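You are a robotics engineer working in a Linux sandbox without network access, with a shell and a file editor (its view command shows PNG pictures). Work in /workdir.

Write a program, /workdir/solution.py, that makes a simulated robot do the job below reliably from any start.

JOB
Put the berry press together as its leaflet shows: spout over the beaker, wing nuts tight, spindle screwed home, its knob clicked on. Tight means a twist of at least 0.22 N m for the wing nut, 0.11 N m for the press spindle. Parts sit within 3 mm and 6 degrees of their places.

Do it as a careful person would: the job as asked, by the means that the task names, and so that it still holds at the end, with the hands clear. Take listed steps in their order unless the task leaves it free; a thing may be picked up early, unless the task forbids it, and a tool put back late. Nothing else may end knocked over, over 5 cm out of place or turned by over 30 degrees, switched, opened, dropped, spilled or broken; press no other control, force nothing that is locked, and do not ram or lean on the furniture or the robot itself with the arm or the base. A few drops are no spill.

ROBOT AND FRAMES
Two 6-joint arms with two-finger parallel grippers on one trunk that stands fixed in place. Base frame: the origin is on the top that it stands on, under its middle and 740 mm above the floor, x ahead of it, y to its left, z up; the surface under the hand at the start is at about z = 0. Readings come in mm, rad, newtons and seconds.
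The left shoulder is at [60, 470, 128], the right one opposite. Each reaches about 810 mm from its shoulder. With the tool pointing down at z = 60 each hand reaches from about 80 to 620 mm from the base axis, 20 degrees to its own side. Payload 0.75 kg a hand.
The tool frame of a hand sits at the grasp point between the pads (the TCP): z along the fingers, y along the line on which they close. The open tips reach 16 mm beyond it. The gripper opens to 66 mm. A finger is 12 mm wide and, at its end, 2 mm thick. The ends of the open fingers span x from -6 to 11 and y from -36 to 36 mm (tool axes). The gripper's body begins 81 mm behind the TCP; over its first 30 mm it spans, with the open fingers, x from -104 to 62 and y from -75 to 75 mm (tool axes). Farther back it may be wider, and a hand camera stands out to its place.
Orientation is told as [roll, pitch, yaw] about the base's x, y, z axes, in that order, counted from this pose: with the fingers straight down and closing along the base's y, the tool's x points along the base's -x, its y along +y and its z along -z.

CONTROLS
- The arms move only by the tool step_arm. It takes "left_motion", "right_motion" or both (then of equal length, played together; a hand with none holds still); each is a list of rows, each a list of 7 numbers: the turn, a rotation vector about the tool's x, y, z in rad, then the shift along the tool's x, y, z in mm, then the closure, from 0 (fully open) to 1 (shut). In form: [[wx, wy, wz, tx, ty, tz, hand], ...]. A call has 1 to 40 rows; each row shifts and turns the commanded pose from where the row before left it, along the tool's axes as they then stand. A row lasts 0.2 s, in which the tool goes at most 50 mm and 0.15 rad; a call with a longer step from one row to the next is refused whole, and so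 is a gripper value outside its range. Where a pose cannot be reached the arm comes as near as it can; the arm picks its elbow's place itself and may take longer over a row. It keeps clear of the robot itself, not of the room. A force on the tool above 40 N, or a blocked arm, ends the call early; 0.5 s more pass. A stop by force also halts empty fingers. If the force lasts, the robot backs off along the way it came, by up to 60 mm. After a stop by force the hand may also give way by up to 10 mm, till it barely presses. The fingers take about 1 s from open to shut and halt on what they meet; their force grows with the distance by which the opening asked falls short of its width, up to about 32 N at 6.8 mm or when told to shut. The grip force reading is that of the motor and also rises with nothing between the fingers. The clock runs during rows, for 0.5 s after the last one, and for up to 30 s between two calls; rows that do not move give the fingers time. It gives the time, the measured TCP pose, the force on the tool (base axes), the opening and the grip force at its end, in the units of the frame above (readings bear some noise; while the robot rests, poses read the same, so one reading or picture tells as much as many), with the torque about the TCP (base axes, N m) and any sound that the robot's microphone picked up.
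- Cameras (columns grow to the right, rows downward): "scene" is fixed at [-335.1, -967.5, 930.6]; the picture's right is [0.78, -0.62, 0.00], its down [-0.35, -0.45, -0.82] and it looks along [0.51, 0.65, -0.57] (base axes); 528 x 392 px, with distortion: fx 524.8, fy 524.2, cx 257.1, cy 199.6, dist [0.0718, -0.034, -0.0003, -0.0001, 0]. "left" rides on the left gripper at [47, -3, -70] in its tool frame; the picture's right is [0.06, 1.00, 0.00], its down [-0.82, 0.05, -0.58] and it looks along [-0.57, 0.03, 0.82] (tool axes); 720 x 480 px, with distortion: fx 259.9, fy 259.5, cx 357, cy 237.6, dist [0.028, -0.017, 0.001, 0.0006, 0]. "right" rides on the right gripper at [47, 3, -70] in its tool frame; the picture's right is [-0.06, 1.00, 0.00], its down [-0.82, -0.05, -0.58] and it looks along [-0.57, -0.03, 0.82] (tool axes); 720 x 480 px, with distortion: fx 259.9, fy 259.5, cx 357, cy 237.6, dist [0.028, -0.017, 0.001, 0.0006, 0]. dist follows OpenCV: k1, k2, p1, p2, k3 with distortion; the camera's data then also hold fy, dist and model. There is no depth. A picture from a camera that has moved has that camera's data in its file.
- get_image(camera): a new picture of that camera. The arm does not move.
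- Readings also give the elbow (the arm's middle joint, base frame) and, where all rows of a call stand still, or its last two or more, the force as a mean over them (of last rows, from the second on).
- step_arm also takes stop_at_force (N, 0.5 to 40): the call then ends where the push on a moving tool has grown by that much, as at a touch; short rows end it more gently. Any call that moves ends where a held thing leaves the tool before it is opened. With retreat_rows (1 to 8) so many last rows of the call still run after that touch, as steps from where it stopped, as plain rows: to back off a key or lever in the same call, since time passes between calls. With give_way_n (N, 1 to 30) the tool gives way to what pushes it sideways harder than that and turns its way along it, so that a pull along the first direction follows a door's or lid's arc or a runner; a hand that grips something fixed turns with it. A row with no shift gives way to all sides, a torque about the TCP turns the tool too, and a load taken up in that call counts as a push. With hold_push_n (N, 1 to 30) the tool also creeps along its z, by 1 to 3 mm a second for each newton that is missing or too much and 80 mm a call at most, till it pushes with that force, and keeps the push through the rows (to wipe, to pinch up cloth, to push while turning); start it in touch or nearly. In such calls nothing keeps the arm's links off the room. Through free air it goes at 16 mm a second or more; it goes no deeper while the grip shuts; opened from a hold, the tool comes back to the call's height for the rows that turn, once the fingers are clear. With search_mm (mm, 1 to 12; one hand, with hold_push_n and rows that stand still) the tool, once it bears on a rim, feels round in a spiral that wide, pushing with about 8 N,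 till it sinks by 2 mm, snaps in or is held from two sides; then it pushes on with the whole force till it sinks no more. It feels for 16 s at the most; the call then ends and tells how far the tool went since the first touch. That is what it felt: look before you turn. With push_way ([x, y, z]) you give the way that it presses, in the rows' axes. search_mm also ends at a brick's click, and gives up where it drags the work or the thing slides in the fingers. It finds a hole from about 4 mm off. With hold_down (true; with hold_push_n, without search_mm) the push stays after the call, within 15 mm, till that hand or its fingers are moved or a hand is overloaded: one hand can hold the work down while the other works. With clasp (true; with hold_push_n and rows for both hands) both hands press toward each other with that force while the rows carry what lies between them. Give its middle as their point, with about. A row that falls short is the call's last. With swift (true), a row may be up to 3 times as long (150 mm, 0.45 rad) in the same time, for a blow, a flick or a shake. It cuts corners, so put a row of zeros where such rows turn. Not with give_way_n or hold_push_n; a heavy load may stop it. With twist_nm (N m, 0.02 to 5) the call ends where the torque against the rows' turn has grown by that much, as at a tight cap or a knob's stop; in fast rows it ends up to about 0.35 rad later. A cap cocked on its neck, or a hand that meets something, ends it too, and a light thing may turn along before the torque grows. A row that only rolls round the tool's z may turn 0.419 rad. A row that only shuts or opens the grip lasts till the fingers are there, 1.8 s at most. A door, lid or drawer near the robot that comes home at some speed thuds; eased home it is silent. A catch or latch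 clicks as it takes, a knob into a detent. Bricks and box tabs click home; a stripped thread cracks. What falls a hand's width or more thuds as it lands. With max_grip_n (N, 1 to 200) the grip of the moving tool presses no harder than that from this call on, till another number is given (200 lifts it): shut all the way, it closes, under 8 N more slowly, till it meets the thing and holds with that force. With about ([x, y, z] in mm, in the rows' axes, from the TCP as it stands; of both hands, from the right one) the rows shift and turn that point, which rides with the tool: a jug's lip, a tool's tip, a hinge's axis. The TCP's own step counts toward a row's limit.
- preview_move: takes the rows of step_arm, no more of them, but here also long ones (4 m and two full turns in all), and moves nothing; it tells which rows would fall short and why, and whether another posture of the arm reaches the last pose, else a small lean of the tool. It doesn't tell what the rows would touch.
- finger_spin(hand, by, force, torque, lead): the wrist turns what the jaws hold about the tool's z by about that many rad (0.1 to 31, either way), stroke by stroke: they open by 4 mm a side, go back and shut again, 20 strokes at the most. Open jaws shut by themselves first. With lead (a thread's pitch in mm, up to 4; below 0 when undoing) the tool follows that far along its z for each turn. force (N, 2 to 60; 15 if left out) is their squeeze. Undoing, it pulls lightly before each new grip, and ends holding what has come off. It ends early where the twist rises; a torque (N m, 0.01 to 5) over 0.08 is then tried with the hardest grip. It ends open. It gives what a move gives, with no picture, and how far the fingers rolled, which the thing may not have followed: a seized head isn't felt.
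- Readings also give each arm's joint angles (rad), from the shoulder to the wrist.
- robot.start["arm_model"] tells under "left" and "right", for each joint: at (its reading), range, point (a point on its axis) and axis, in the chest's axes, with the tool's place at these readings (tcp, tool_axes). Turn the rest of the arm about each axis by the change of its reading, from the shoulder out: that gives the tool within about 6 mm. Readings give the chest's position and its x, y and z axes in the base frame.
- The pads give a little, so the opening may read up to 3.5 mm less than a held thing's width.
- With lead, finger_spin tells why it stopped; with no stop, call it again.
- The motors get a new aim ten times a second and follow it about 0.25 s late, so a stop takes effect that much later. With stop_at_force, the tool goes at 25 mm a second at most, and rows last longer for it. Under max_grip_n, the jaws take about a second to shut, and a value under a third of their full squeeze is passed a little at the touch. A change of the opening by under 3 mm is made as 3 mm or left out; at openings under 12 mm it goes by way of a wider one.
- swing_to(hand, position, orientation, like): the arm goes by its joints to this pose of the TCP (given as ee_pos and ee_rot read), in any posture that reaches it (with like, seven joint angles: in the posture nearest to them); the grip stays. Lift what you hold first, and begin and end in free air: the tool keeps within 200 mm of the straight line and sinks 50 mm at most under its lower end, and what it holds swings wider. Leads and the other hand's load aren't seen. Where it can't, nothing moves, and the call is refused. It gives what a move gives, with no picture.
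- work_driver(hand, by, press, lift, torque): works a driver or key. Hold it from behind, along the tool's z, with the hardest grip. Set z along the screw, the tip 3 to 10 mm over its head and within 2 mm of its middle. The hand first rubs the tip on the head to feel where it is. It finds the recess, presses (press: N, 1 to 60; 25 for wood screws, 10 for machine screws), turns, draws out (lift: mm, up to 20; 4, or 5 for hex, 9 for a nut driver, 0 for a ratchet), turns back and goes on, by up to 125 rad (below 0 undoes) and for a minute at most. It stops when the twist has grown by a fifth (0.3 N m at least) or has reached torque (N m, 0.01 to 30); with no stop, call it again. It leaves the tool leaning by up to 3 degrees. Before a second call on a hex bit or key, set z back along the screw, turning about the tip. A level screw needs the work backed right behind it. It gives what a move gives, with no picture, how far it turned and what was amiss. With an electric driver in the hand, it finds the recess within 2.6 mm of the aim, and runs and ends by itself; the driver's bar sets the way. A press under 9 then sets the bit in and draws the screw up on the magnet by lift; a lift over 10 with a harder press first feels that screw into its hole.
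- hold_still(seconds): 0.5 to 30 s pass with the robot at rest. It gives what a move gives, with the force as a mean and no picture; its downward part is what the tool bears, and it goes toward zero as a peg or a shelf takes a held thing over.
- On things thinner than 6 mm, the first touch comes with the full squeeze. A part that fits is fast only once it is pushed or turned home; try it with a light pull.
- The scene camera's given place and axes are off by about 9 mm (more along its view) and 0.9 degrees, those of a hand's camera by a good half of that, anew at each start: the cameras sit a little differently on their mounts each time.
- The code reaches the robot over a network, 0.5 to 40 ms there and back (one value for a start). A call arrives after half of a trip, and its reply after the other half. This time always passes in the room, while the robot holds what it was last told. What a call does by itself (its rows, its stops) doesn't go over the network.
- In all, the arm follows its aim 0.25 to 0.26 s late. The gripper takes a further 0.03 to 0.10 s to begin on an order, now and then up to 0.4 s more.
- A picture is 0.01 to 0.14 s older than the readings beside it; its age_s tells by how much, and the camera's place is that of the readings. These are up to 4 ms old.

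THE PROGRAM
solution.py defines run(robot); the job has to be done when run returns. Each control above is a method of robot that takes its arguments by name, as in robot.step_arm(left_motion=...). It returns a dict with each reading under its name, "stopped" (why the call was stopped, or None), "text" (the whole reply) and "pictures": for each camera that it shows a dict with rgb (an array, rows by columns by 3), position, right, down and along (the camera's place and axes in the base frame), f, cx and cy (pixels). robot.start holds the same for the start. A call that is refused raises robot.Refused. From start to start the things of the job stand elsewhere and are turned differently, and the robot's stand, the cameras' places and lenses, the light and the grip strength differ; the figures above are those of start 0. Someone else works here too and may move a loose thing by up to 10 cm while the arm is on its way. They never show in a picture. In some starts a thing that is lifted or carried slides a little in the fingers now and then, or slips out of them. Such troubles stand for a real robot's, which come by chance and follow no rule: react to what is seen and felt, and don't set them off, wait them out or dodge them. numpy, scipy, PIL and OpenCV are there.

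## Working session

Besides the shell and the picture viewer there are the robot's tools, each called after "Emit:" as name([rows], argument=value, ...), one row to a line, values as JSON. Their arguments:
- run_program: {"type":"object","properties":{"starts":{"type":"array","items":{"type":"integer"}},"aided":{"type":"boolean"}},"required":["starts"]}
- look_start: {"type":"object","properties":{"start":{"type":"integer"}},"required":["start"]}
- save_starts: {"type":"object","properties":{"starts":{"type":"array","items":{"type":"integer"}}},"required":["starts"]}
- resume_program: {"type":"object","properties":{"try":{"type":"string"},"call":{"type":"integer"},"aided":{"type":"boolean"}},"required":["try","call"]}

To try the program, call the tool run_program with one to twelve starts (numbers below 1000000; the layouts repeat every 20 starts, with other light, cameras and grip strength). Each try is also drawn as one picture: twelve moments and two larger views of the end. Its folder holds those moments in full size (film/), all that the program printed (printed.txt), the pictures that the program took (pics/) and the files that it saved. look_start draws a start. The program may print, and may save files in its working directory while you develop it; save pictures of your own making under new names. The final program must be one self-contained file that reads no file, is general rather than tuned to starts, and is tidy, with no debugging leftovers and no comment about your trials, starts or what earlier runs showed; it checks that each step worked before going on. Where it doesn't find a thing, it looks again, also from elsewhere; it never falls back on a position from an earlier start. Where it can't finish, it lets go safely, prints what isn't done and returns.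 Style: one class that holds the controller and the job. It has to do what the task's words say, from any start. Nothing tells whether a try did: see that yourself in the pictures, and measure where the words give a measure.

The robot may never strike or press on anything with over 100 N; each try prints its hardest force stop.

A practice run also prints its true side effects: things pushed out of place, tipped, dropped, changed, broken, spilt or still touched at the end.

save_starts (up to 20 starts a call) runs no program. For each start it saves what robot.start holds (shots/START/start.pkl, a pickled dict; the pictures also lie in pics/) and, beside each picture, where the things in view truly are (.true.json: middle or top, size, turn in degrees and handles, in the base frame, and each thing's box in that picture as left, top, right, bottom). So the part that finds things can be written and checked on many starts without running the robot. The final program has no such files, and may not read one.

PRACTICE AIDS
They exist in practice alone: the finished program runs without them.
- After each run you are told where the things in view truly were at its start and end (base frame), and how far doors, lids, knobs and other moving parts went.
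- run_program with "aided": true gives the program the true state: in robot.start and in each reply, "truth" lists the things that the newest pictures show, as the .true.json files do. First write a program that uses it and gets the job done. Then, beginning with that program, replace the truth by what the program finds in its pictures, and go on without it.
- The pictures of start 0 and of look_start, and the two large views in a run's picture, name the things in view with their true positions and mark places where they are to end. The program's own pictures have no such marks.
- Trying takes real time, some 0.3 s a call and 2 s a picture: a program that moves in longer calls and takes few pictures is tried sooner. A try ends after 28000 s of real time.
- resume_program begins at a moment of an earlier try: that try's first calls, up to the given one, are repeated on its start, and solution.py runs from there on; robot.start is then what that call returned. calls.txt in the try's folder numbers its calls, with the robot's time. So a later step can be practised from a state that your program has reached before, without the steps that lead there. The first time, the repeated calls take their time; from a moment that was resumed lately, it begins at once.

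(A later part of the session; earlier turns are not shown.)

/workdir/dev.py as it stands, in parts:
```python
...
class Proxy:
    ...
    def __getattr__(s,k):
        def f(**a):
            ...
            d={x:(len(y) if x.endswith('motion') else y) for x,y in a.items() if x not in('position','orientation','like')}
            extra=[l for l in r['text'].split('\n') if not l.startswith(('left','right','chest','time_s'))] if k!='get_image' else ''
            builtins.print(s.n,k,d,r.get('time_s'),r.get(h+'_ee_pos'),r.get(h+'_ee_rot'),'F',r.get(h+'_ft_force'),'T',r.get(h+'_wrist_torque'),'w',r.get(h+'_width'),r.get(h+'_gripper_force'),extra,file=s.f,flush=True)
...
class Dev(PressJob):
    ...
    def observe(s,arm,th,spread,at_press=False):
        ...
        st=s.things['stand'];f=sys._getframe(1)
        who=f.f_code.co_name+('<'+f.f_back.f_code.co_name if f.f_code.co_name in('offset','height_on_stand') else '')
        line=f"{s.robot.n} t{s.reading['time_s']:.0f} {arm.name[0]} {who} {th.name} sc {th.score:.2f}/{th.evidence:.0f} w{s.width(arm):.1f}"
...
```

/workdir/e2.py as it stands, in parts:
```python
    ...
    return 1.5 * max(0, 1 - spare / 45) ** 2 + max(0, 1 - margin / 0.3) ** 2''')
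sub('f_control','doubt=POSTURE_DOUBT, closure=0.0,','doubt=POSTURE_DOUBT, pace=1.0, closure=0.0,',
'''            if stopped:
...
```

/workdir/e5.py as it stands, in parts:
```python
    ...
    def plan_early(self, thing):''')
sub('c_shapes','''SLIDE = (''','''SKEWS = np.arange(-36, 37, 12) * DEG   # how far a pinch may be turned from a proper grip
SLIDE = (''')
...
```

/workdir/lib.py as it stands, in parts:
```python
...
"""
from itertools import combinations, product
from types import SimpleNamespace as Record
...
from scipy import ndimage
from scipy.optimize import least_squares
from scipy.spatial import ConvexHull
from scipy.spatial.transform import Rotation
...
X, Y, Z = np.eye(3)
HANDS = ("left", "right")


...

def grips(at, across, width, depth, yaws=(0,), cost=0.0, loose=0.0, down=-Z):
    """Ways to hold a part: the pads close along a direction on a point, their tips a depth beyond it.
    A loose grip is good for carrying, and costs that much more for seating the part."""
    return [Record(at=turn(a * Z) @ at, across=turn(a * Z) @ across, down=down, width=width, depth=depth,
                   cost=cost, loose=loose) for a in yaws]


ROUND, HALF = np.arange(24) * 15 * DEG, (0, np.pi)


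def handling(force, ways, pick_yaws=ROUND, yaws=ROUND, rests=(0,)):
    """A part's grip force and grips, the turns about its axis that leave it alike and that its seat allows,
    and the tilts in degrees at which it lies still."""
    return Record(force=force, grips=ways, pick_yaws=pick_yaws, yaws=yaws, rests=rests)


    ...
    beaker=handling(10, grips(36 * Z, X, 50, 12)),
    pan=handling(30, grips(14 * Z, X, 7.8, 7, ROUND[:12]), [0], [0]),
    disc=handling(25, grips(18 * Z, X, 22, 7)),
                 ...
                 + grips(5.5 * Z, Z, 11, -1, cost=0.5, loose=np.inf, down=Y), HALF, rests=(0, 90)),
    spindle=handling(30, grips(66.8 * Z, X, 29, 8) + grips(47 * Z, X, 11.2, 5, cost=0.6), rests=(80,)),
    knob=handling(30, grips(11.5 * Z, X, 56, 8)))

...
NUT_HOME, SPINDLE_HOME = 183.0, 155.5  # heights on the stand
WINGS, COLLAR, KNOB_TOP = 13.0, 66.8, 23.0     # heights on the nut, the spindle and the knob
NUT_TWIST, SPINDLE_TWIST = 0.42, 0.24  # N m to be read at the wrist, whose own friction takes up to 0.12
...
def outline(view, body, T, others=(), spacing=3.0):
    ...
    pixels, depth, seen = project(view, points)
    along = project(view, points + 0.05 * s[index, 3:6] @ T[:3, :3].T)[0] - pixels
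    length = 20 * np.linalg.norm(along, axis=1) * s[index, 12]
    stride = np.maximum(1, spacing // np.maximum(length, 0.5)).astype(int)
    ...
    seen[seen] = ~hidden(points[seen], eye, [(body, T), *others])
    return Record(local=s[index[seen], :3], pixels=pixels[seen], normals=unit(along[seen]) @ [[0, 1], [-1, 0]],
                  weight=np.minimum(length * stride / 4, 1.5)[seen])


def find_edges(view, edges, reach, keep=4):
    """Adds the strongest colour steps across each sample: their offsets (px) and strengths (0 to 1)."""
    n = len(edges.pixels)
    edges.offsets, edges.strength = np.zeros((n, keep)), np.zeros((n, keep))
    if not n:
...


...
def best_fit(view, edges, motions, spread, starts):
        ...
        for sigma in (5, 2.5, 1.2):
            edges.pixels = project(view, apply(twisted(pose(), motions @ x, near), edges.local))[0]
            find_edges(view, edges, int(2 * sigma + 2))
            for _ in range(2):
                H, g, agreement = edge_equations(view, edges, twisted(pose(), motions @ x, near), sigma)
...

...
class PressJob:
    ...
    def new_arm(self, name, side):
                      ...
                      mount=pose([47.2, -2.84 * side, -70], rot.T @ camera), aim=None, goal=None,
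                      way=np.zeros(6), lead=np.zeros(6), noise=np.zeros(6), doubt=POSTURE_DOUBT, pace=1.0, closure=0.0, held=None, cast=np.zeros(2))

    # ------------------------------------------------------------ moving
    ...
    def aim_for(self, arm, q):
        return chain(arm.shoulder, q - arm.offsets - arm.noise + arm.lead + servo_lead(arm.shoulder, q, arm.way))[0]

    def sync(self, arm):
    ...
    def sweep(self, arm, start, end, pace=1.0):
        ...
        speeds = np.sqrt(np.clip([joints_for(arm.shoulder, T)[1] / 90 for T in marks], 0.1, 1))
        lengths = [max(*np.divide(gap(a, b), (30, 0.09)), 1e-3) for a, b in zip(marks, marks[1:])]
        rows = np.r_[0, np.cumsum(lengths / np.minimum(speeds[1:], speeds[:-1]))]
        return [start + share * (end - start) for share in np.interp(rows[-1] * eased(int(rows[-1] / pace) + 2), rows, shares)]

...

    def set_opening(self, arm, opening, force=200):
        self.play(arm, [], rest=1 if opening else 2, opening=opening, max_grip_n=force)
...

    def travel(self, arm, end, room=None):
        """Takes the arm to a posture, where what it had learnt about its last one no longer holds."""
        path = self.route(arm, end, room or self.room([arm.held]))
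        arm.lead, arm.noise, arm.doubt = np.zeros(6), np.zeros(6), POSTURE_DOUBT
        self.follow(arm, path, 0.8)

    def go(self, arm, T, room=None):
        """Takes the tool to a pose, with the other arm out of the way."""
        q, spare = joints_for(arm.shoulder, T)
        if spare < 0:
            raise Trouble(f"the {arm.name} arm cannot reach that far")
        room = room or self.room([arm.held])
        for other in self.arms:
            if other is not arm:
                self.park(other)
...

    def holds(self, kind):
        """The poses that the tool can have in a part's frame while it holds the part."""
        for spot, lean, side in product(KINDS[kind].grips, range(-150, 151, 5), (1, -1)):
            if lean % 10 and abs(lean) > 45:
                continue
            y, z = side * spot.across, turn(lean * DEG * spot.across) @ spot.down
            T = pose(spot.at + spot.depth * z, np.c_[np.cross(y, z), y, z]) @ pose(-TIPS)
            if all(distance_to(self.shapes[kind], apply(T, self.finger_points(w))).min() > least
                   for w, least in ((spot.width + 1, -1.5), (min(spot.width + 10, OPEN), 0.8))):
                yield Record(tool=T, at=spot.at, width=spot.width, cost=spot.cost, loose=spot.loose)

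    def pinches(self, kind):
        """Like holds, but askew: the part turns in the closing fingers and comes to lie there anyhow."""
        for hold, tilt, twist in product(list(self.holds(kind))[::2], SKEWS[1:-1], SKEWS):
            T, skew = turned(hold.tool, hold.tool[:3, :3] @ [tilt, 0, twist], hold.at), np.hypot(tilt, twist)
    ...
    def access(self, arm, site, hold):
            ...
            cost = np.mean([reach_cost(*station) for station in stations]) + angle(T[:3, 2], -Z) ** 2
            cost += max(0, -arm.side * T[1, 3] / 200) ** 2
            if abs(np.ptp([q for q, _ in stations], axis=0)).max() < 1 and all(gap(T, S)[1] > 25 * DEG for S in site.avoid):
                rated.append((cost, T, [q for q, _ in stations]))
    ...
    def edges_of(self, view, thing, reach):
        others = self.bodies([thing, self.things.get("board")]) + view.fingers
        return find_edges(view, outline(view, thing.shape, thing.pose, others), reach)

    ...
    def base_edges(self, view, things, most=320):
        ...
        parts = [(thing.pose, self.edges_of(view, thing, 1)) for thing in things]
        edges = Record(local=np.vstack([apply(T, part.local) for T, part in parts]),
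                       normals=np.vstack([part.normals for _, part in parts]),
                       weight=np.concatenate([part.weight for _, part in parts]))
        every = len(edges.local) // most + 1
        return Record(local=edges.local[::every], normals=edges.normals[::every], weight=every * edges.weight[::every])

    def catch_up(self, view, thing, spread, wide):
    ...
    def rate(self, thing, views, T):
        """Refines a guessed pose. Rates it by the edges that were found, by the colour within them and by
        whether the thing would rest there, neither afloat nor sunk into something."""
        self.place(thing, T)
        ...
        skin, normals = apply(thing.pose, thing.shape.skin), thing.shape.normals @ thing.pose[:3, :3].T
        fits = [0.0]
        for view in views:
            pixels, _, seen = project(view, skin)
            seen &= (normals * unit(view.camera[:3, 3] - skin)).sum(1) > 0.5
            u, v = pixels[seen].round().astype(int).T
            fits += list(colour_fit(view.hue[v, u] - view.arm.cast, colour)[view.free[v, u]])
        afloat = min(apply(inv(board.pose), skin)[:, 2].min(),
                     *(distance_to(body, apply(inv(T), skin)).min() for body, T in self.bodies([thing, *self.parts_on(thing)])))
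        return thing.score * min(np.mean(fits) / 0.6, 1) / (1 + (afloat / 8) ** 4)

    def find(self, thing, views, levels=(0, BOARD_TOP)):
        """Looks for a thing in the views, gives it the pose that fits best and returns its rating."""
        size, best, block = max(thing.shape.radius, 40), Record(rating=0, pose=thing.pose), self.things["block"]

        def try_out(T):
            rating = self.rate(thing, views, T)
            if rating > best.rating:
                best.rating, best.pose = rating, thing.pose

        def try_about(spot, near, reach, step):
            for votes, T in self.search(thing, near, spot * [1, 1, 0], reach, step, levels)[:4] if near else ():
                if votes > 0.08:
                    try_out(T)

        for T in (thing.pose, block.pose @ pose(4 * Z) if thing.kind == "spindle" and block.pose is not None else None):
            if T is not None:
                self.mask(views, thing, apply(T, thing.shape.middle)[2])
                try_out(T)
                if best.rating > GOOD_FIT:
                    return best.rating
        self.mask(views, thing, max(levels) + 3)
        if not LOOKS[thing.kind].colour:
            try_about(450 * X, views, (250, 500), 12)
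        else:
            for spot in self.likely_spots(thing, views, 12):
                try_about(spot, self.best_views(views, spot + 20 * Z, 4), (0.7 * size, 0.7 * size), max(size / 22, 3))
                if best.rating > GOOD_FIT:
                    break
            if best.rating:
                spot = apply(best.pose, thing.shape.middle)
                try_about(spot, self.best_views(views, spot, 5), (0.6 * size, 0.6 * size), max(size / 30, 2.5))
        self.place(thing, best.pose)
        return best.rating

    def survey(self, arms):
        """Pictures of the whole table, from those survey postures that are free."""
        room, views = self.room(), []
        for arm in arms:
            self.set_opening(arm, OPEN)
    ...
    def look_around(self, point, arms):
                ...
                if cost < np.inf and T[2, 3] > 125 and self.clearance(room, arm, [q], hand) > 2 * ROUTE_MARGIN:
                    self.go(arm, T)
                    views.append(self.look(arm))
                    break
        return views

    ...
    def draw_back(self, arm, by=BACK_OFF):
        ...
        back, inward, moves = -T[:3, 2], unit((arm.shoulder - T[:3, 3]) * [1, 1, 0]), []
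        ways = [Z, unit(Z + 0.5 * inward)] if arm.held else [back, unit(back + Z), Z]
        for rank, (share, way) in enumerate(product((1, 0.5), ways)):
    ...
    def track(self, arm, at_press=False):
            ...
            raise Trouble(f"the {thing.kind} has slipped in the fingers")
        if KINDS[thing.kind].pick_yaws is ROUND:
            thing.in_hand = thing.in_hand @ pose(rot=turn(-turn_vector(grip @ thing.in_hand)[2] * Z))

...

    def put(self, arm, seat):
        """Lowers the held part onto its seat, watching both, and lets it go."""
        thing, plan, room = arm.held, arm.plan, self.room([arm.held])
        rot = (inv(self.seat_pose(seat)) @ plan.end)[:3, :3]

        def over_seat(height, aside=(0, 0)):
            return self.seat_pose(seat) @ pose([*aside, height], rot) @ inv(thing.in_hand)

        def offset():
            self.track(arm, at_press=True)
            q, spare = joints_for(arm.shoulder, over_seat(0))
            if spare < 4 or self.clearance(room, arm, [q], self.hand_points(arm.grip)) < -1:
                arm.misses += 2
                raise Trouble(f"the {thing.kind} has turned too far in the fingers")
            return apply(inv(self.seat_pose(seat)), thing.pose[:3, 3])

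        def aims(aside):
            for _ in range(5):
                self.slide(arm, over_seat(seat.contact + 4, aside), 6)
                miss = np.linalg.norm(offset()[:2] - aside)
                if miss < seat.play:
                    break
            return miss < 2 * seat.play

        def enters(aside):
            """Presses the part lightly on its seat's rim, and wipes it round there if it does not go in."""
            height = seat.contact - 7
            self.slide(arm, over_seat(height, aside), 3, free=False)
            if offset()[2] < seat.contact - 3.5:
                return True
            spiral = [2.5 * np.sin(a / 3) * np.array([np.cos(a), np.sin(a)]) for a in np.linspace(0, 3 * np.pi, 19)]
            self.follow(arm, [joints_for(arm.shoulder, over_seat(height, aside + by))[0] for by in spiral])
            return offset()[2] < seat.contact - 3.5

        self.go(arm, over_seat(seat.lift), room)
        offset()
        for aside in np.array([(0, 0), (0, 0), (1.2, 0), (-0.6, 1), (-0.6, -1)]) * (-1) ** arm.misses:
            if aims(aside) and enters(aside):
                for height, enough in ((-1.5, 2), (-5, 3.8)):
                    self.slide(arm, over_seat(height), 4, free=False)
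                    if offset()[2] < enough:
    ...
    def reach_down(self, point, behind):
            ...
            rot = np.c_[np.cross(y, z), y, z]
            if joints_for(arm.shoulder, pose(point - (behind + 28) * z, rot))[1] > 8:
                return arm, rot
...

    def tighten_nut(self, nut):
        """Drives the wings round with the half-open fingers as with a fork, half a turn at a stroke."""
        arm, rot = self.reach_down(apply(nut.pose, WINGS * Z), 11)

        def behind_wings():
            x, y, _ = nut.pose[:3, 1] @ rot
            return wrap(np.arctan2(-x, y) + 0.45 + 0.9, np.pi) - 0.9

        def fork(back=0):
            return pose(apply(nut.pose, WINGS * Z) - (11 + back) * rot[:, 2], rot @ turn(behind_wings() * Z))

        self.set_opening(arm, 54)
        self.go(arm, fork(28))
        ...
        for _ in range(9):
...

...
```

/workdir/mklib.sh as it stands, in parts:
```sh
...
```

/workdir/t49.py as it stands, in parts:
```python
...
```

```bash
cd /workdir && cp -r src src_026 && cat > e6.py <<'EOF'
from ed1 import *
# ---- fresh normals in best_fit
sub('e_vision','''    along = project(view, points + 0.05 * s[index, 3:6] @ T[:3, :3].T)[0] - pixels
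''','''    along = project(view, points + 0.05 * s[index, 3:6] @ T[:3, :3].T)[0] - pixels
''','''    return Record(local=s[index[seen], :3], pixels=pixels[seen], normals=unit(along[seen]) @ [[0, 1], [-1, 0]],
                  weight=np.minimum(length * stride / 4, 1.5)[seen])
''','''    return Record(local=s[index[seen], :3], tangents=s[index[seen], 3:6], weight=np.minimum(length * stride / 4, 1.5)[seen])
''','''def find_edges(view, edges, reach, keep=4):
    """Adds the strongest colour steps across each sample: their offsets (px) and strengths (0 to 1)."""
    n = len(edges.pixels)
''','''def find_edges(view, edges, T, reach, keep=4):
    """Adds the strongest colour steps across each sample of a shape: their offsets (px) and strengths (0 to 1)."""
    n, edges.pixels = len(edges.local), project(view, apply(T, edges.local))[0]
    along = project(view, apply(T, edges.local + 0.05 * edges.tangents))[0] - edges.pixels
    edges.normals = unit(along) @ [[0, 1], [-1, 0]]
''','''            edges.pixels = project(view, apply(twisted(pose(), motions @ x, near), edges.local))[0]
            find_edges(view, edges, int(2 * sigma + 2))
''','''            find_edges(view, edges, twisted(pose(), motions @ x, near), int(2 * sigma + 2))
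''')
sub('h_see','''outline(view, thing.shape, thing.pose, others), reach)''','''outline(view, thing.shape, thing.pose, others), thing.pose, reach)''',
'''        edges = Record(local=np.vstack([apply(T, part.local) for T, part in parts]),
                       normals=np.vstack([part.normals for _, part in parts]),
                       weight=np.concatenate([part.weight for _, part in parts]))
        every = len(edges.local) // most + 1
        return Record(local=edges.local[::every], normals=edges.normals[::every], weight=every * edges.weight[::every])
''','''        rows = np.vstack([np.c_[apply(T, part.local), part.tangents @ T[:3, :3].T, part.weight] for T, part in parts])
        every = len(rows) // most + 1
        return Record(local=rows[::every, :3], tangents=rows[::every, 3:6], weight=every * rows[::every, 6])
''')
# ---- finding
sub('i_find','''        """Refines a guessed pose. Rates it by the edges that were found, by the colour within them and by
        whether the thing would rest there, neither afloat nor sunk into something."""''','''        """Refines a guessed pose. Rates it by the edges that were found, by the colour within them, by how
        much of it is in view and by whether the thing would rest there, neither afloat nor sunk into something."""''',
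'''        fits = [0.0]
        for view in views:
            pixels, _, seen = project(view, skin)
            seen &= (normals * unit(view.camera[:3, 3] - skin)).sum(1) > 0.5
            u, v = pixels[seen].round().astype(int).T
            fits += list(colour_fit(view.hue[v, u] - view.arm.cast, colour)[view.free[v, u]])
''','''        fits, in_view = [0.0], 0.0
        for view in views:
            pixels, _, seen = project(view, skin)
            fronts = (normals * unit(view.camera[:3, 3] - skin)).sum(1) > 0.5
            u, v = pixels[seen & fronts].round().astype(int).T
            fits += list(colour_fit(view.hue[v, u] - view.arm.cast, colour)[view.free[v, u]])
            in_view = max(in_view, view.free[v, u].sum() / max(fronts.sum(), 1))
''','''min(np.mean(fits) / 0.6, 1) / (1''','''min(np.mean(fits) / 0.6, 1) * min(in_view / 0.7, 1) / (1''')
method('i_find','find','''
    def find(self, thing, views, levels=(0, BOARD_TOP)):
        """Looks for a thing in the views, gives it the pose that fits best and returns its rating."""
        size, best, block = max(thing.shape.radius, 40), Record(rating=0, pose=thing.pose), self.things["block"]

        def try_out(T):
            rating = self.rate(thing, views, T)
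            if rating > best.rating:
                best.rating, best.pose = rating, thing.pose

        def try_about(spot, levels=levels, reach=(0.7 * size, 0.7 * size), step=max(size / 22, 3), count=4):
            near = self.best_views(views, spot, count) if count else views
            for votes, T in self.search(thing, near, spot * [1, 1, 0], reach, step, levels)[:4] if near else ():
                if votes > 0.08:
                    try_out(T)

        if thing.kind == "spindle" and block.pose is not None and thing.pose is None:
            self.mask(views, thing, BOARD_TOP + 40)
            try_out(block.pose @ pose(4 * Z))
        elif thing.pose is not None:
            last, bottom = self.middle(thing), apply(thing.pose, thing.shape.skin)[:, 2].min()
            self.mask(views, thing, last[2])
            try_out(thing.pose)
            if best.rating < GOOD_FIT:
                try_about(last, [bottom])
        if best.rating < GOOD_FIT:
            self.mask(views, thing, max(levels) + 3)
            if LOOKS[thing.kind].colour:
                for spot in self.likely_spots(thing, views, 12):
                    if best.rating < GOOD_FIT:
                        try_about(spot + 20 * Z)
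                if best.rating:
                    try_about(apply(best.pose, thing.shape.middle), step=max(size / 30, 2.5), count=5)
            else:
                try_about(450 * X, reach=(250, 500), step=12, count=None)
        self.place(thing, best.pose)
        return best.rating
''')
sub('i_find','''                    self.go(arm, T)
                    views.append(self.look(arm))
                    break
''','''                    with suppress(Trouble):
                        self.go(arm, T)
                        views.append(self.look(arm))
                    break
''')
sub('a_geom','''from itertools''','''from contextlib import suppress
from itertools''','''from scipy.optimize import least_squares
''','','''HANDS = ("left", "right")
''','')
# ---- grips
sub('c_shapes','''def grips(at, across, width, depth, yaws=(0,), cost=0.0, loose=0.0, down=-Z):
''','''ROUND, HALF = np.arange(24) * 15 * DEG, (0, np.pi)
LEANS = np.union1d(range(-150, 151, 10), range(-45, 46, 5)) * DEG


def grips(at, across, width, depth, yaws=(0,), cost=0.0, loose=0.0, down=-Z, leans=LEANS):
''','''                   cost=cost, loose=loose) for a in yaws]


ROUND, HALF = np.arange(24) * 15 * DEG, (0, np.pi)

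''','''                   cost=cost, loose=loose, leans=leans) for a in yaws]

''','''def handling(force, ways, pick_yaws=ROUND, yaws=ROUND, rests=(0,)):
    """A part's grip force and grips, the turns about its axis that leave it alike and that its seat allows,
    and the tilts in degrees at which it lies still."""
    return Record(force=force, grips=ways, pick_yaws=pick_yaws, yaws=yaws, rests=rests)
''','''def handling(force, ways, pick_yaws=ROUND, yaws=ROUND, rests=(0,), front=np.zeros(3)):
    """A part's grip force and grips, the turns about its axis that leave it alike and that its seat allows,
    the tilts in degrees at which it lies still, and the side of it that the camera should keep in view."""
    return Record(force=force, grips=ways, pick_yaws=pick_yaws, yaws=yaws, rests=rests, front=front)
''','''ROUND[:12]), [0], [0]),''','''ROUND[:12]), [0], [0], front=-Y),''',
'''grips(47 * Z, X, 11.2, 5, cost=0.6), rests=(80,)),''','''grips(47 * Z, X, 11.2, 5, cost=0.6)
                     + grips(66.9 * Z, Z, 16.8, -7.2, cost=0.5, loose=np.inf, down=Y, leans=[0]), rests=(80,)),''',
'''WINGS, COLLAR, KNOB_TOP = 13.0''','''WINGS, COLLAR, KNOB_TOP = 12.0''')
method('g_plan','holds','''
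    def holds(self, kind):
        """The poses that the tool can have in a part's frame while it holds the part."""
        for spot in KINDS[kind].grips:
            for lean, side in product(spot.leans, (1, -1)):
                y, z = side * spot.across, turn(lean * spot.across) @ spot.down
                T = pose(spot.at + spot.depth * z, np.c_[np.cross(y, z), y, z]) @ pose(-TIPS)
                in_view = -0.3 < KINDS[kind].front @ np.cross(y, spot.down) < 0.72
                if all(distance_to(self.shapes[kind], apply(T, self.finger_points(w))).min() > least
                       for w, least in ((spot.width + 1, -1.5), (min(spot.width + 10, OPEN), 0.8))):
                    yield Record(tool=T, at=spot.at, width=spot.width, cost=spot.cost + 1.2 * (not in_view), loose=spot.loose)
''')
sub('g_plan','''            cost += max(0, -arm.side * T[1, 3] / 200) ** 2
''','''            cost += 3 * T[2, 1] ** 2 + max(0, -arm.side * T[1, 3] / 200) ** 2
''','''list(self.holds(kind))[::2]''','''list(self.holds(kind))[::3]''')
method('g_plan','travel','''
    def travel(self, arm, end, room=None):
        """Takes the arm to a posture, where what it had learnt about its last one no longer holds.
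        If something is in the way, it goes back a little on the way that it came."""
        path = self.route(arm, end, room or self.room([arm.held]))
        arm.lead, arm.creep, arm.noise, arm.doubt = np.zeros(6), np.zeros(6), np.zeros(6), POSTURE_DOUBT
        try:
            self.follow(arm, path, 0.8)
        except Trouble:
            if not arm.held or self.width(arm) > EMPTY:
                reached = np.linalg.norm(path - self.joints(arm), axis=1).argmin()
                self.play(arm, path[max(reached - 8, 0):reached][::-1])
            raise
''')
# ---- control
sub('f_control','''        return chain(arm.shoulder, q - arm.offsets - arm.noise + arm.lead + servo_lead(arm.shoulder, q, arm.way))[0]
''','''        lead = arm.lead + arm.creep * (1 - abs(arm.way)) + servo_lead(arm.shoulder, q, arm.way)
        return chain(arm.shoulder, q - arm.offsets - arm.noise + lead)[0]
''','''                      way=np.zeros(6), lead=np.zeros(6), noise=np.zeros(6), doubt=POSTURE_DOUBT, pace=1.0, closure=0.0, held=None, cast=np.zeros(2))
''','''                      way=np.zeros(6), lead=np.zeros(6), creep=np.zeros(6), noise=np.zeros(6), doubt=POSTURE_DOUBT,
                      pace=1.0, closure=0.0, held=None, cast=np.zeros(2))
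''','''        lengths = [max(*np.divide(gap(a, b), (30, 0.09)), 1e-3) for a, b in zip(marks, marks[1:])]
        rows = np.r_[0, np.cumsum(lengths / np.minimum(speeds[1:], speeds[:-1]))]
''','''        lengths = [max(gap(a, b)[0] / 30 / speed, angle(a[:3, 2], b[:3, 2]) / 0.09 / speed, gap(a, b)[1] / 0.09, 1e-3)
                   for a, b, speed in zip(marks, marks[1:], np.minimum(speeds[1:], speeds[:-1]))]
        rows = np.r_[0, np.cumsum(lengths)]
''','''    def set_opening(self''','''    def roll_back(self, arm, T, opening):
        """Opens the fingers and rolls them to a pose. The soft joints creep meanwhile, which is made up for."""
        self.roll(arm, joints_for(arm.shoulder, T)[0][5], opening=opening, max_grip_n=200)
        arm.creep = np.clip(arm.creep + 0.5 * (arm.goal - self.joints(arm)), -0.8 * DEG, 0.8 * DEG) * (np.arange(6) < 5)
        if gap(self.tool(arm), T)[0] > 3:
            self.hold_at(arm, T)

    def set_opening(self''')
# ---- job
sub('j_job','''[back, unit(back + Z), Z]''','''[back, unit(back + 0.4 * inward), unit(back + Z), Z]''',
'''        if KINDS[thing.kind].pick_yaws is ROUND:
''','''        arm.usual_score = max(min(arm.usual_score, thing.score), GOOD_FIT)
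        if KINDS[thing.kind].pick_yaws is ROUND:
''','''arm.plan.end[:3, 3])[:2]) > 12''','''arm.plan.end[:3, 3])[:2]) > 25''','''(behind + 28) * z, rot))[1] > 8:''','''(behind + 28) * z, rot))[1] > 12:''')
method('j_job','put','''
    def put(self, arm, seat):
        """Lowers the held part onto its seat, watching both, and lets it go."""
        thing, plan, room = arm.held, arm.plan, self.room([arm.held])
        rot = (inv(self.seat_pose(seat)) @ plan.end)[:3, :3]

        def over_seat(height, aside=(0, 0), yaw=0):
            return self.seat_pose(seat) @ pose([*aside, height], turn(yaw * Z) @ rot) @ inv(thing.in_hand)

        def offset():
            self.track(arm, at_press=True)
            q, spare = joints_for(arm.shoulder, over_seat(0))
            if spare < 4 or self.clearance(room, arm, [q], self.hand_points(arm.grip)) < -1:
                arm.misses += 2
                raise Trouble(f"the {thing.kind} has turned too far in the fingers")
            return inv(self.seat_pose(seat)) @ thing.pose

        def aims(aside):
            for _ in range(5):
                self.slide(arm, over_seat(seat.contact + 4, aside), 6)
                miss = np.linalg.norm(offset()[:2, 3] - aside)
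                if miss < seat.play:
                    break
            return miss < 2 * seat.play

        def is_below(height):
            off = offset()
            return off[2, 3] + 0.8 * thing.shape.high[0] * max(angle(off[:3, 2], Z) - 1.5 * DEG, 0) < height

        def sinks(height, aside, lag):
            """Presses the part down lightly, and wipes it round there if something holds it up."""
            self.slide(arm, over_seat(height, aside), 3, free=False)
            if is_below(height + lag):
                return True
            wipe = [over_seat(height, aside + 2.5 * np.sin(a / 3) * np.array([np.cos(a), np.sin(a)]), 2.5 * DEG * np.sin(5 * a / 3))
                    for a in np.linspace(0, 3 * np.pi, 25)]
            self.follow(arm, [joints_for(arm.shoulder, T)[0] for T in wipe])
            return is_below(height + lag)

        self.go(arm, over_seat(seat.lift), room)
        offset()
        stages = [(seat.contact - 7, 3.5)] + [(seat.contact - 16, 5)] * (seat.contact > 25)
        for aside in np.array([(0, 0), (0, 0), (1.2, 0), (-0.6, 1), (-0.6, -1)]) * (-1) ** arm.misses:
            if aims(aside) and all(sinks(height, aside, lag) for height, lag in stages):
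                self.slide(arm, over_seat(-1.5), 4, free=False)
                if is_below(2) or sinks(-5, np.zeros(2), 8.8):
                    return self.let_go(arm, plan.width + 2 * PLACE_PLAY)
            for height in (apply(inv(self.seat_pose(seat)), thing.pose[:3, 3])[2], seat.contact + 10):
                self.slide(arm, over_seat(height), 6, free=False)
            offset()
        arm.misses += 1
        raise Trouble(f"the {thing.kind} does not go onto its seat")
''')
method('j_job','height_on_stand','''
    def height_on_stand(self, arm, part):
        """Measures how far a part has been screwed down and, if it is a nut, how it is turned."""
        for yaw in (15, 50) if part.kind == "nut" else [0.1]:
            self.observe(arm, part, doubt(0.2, 0.25, yaw, 1.5), at_press=True)
            if part.score > GOOD_FIT:
                break
        if part.score < POOR_FIT / 2:
            part.base, part.lost = None, True
            raise Trouble(f"the {part.kind} has come off")
        return apply(inv(self.things["stand"].pose), part.pose[:3, 3])[2]
''')
method('j_job','tighten_nut','''
    def tighten_nut(self, nut):
        """Drives the wings round with the half-open fingers as with a fork, half a turn at a stroke."""
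        arm, rot = self.reach_down(apply(nut.pose, WINGS * Z), 11)

        def fork(back=0):
            x, y, _ = nut.pose[:3, 1] @ rot
            behind_wings = wrap(np.arctan2(-x, y) + 0.45 + 0.9, np.pi) - 0.9
            return pose(apply(nut.pose, WINGS * Z) - (11 + back) * rot[:, 2], rot @ turn(behind_wings * Z))

        self.set_opening(arm, 54)
        self.go(arm, fork(28))
        self.height_on_stand(arm, nut)
        for _ in range(9):
            self.hold_at(arm, fork())
            for _ in range(4):
                snug = self.roll(arm, 2.35, 0.25, opening=24, max_grip_n=15, twist_nm=0.1) or self.twist(arm) > 0.2
                tight = snug and gap(self.tool(arm), fork())[0] < 7 and self.wrench(arm, NUT_TWIST)
                y = self.tool(arm)[:3, 1]
                nut.pose = pose(nut.pose[:3, 3], turn((np.arctan2(y[1], y[0]) - 33 * DEG) * Z))
                self.roll_back(arm, fork(), 54)
                if snug:
                    break
            if self.height_on_stand(arm, nut) < NUT_HOME + 3 and tight:
                return self.draw_back(arm, 28)
        raise Trouble("the wing nut does not tighten")
''')
sub('j_job','''                self.roll(arm, -0.4 if snug else -1.1, opening=44, max_grip_n=200)
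''','''                self.roll_back(arm, grip(-0.4 if snug else -1.1), 44)
''')
s=open('dev.py').read()
s=s.replace("('left','right','chest','time_s')","('left_','right_','chest','time_s')")
open('dev.py','w').write(s)
EOF
python3 e6.py && sh mklib.sh && cat > t51.py <<'EOF'
import os;os.environ['OMP_NUM_THREADS']='1'
from replay import *
def one(a):
    run,k=a
    rec=[r for r in finds(run) if r[2]=='spindle'][k];job,th,views,a=restore_find(run,rec);t0=time.time();r=job.find(th,views,*a);print(run,k,len(views),r,job.middle(th),round(time.time()-t0))
def pan():
    run='026_start22';prev=None
    for rec in stream(run):
        if rec[0] not in(81,83,85,87,89,123,125): continue
        job,arm,th=restore(run,rec);A=th.in_hand.copy();job.observe(arm,th,rec[4],rec[5]);print(rec[0],turn_vector(inv(A)@th.in_hand)/DEG,round(th.score,2))
from multiprocessing import Pool
pan()
with Pool(2) as p: p.map(one,[('026_start28',1),('026_start29',1),('026_start28',0),('026_start29',0)])
EOF
python3 t51.py
```

```text
81 [-0.1  0.   0.1] 0.6
83 [ 0.1 -0.1  1.1] 0.59
85 [-0.   0.1  1.3] 0.59
87 [-6.4 -0.7  0.5] 0.58
89 [-5.7 -1.  -3.6] 0.6
123 [ 0.   0.  -1.8] 0.56
125 [-3.3  1.  -2.9] 0.55
026_start29 1 3 0.47703391214023977 [198.2 312.7  20.6] 3
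026_start28 0 18 0.5000012904721403 [377.5 368.   21.9] 15
026_start29 0 18 0.5408067259031051 [197.7 301.5  21.4] 14
026_start28 1 4 0.30591990984620293 [387.7 369.6  19.8] 50
```

```bash
cd /workdir && ls && wc -l src/*.py lib.py solution.py && cat mkdev.sh mklib.sh lg.sh
```

```text
__pycache__
base0.py
boot.pkl
boot.py
cal
cams4.pkl
cams46.pkl
dev.py
dev0.py
devh.py
e1.py
e2.py
e3.py
e4.py
e5.py
e6.py
ed0.py
ed1.py
exp1.py
exp10.py
exp11.py
exp12.py
exp2.py
exp3.py
exp4.py
exp5.py
exp6.py
exp7.py
exp8.py
exp9.py
fitgeo.py
fric.py
fric2.py
fric3.py
geo.pkl
kin0.py
lay.py
lg.sh
lib.py
lib_find.py
meas.py
mkdev.sh
mklib.sh
mont.py
pics
refit.py
replay.py
runs
servo.pkl
sfm.pkl
sfm.py
shapes_fit.py
sheet.py
shots
solution.py
src
src_022
src_024
src_025
src_026
start0
t1.py
t10.py
t11.py
t12.py
t13.py
t14.py
t15.py
t16.py
t17.py
t18.py
t19.py
t2.py
t20.py
t21.py
t22.py
t23.py
t24.py
t25.py
t26.py
t27.py
t28.py
t29.py
t3.py
t30.py
t31.py
t32.py
t33.py
t34.py
t35.py
t36.py
t37.py
t38.py
t39.py
t4.py
t40.py
t41.py
t42.py
t43.py
t44.py
t45.py
t46.py
t47.py
t48.py
t49.py
t5.py
t50.py
t51.py
t6.py
t7.py
t8.py
t9.py
truth.py
v
    86 src/a_geom.py
   166 src/b_solids.py
   158 src/c_shapes.py
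    77 src/d_arm.py
   209 src/e_vision.py
   167 src/f_control.py
   285 src/g_plan.py
   125 src/h_see.py
   225 src/i_find.py
   391 src/j_job.py
  1889 lib.py
  1960 solution.py
  5738 total
#!/bin/sh
# usage: mkdev.sh [run first last]
sh /workdir/mklib.sh; cd /workdir; cat lib.py dev.py > solution.py
if [ -n "$1" ]; then echo "RESUME=('$1',$2,$3)" >> solution.py; else echo "RESUME=None" >> solution.py; fi
python3 -m py_compile solution.py
cat src/[a-z]_*.py > lib.py
#!/bin/sh
# lg.sh run from to : log lines between states
grep -v "^find" runs/$1/log.txt | awk "/== state $2 /{f=1} /== state $3 /{f=0} f" | sed 's/offset<//; s/height_on_stand<//; s/other nut/nut2/; s/ [0-9.]*s$//; s/; the commanded pose is now the measured one//; s/  */ /g; s/\[ /[/g' | cut -c1-${4:-170}
```

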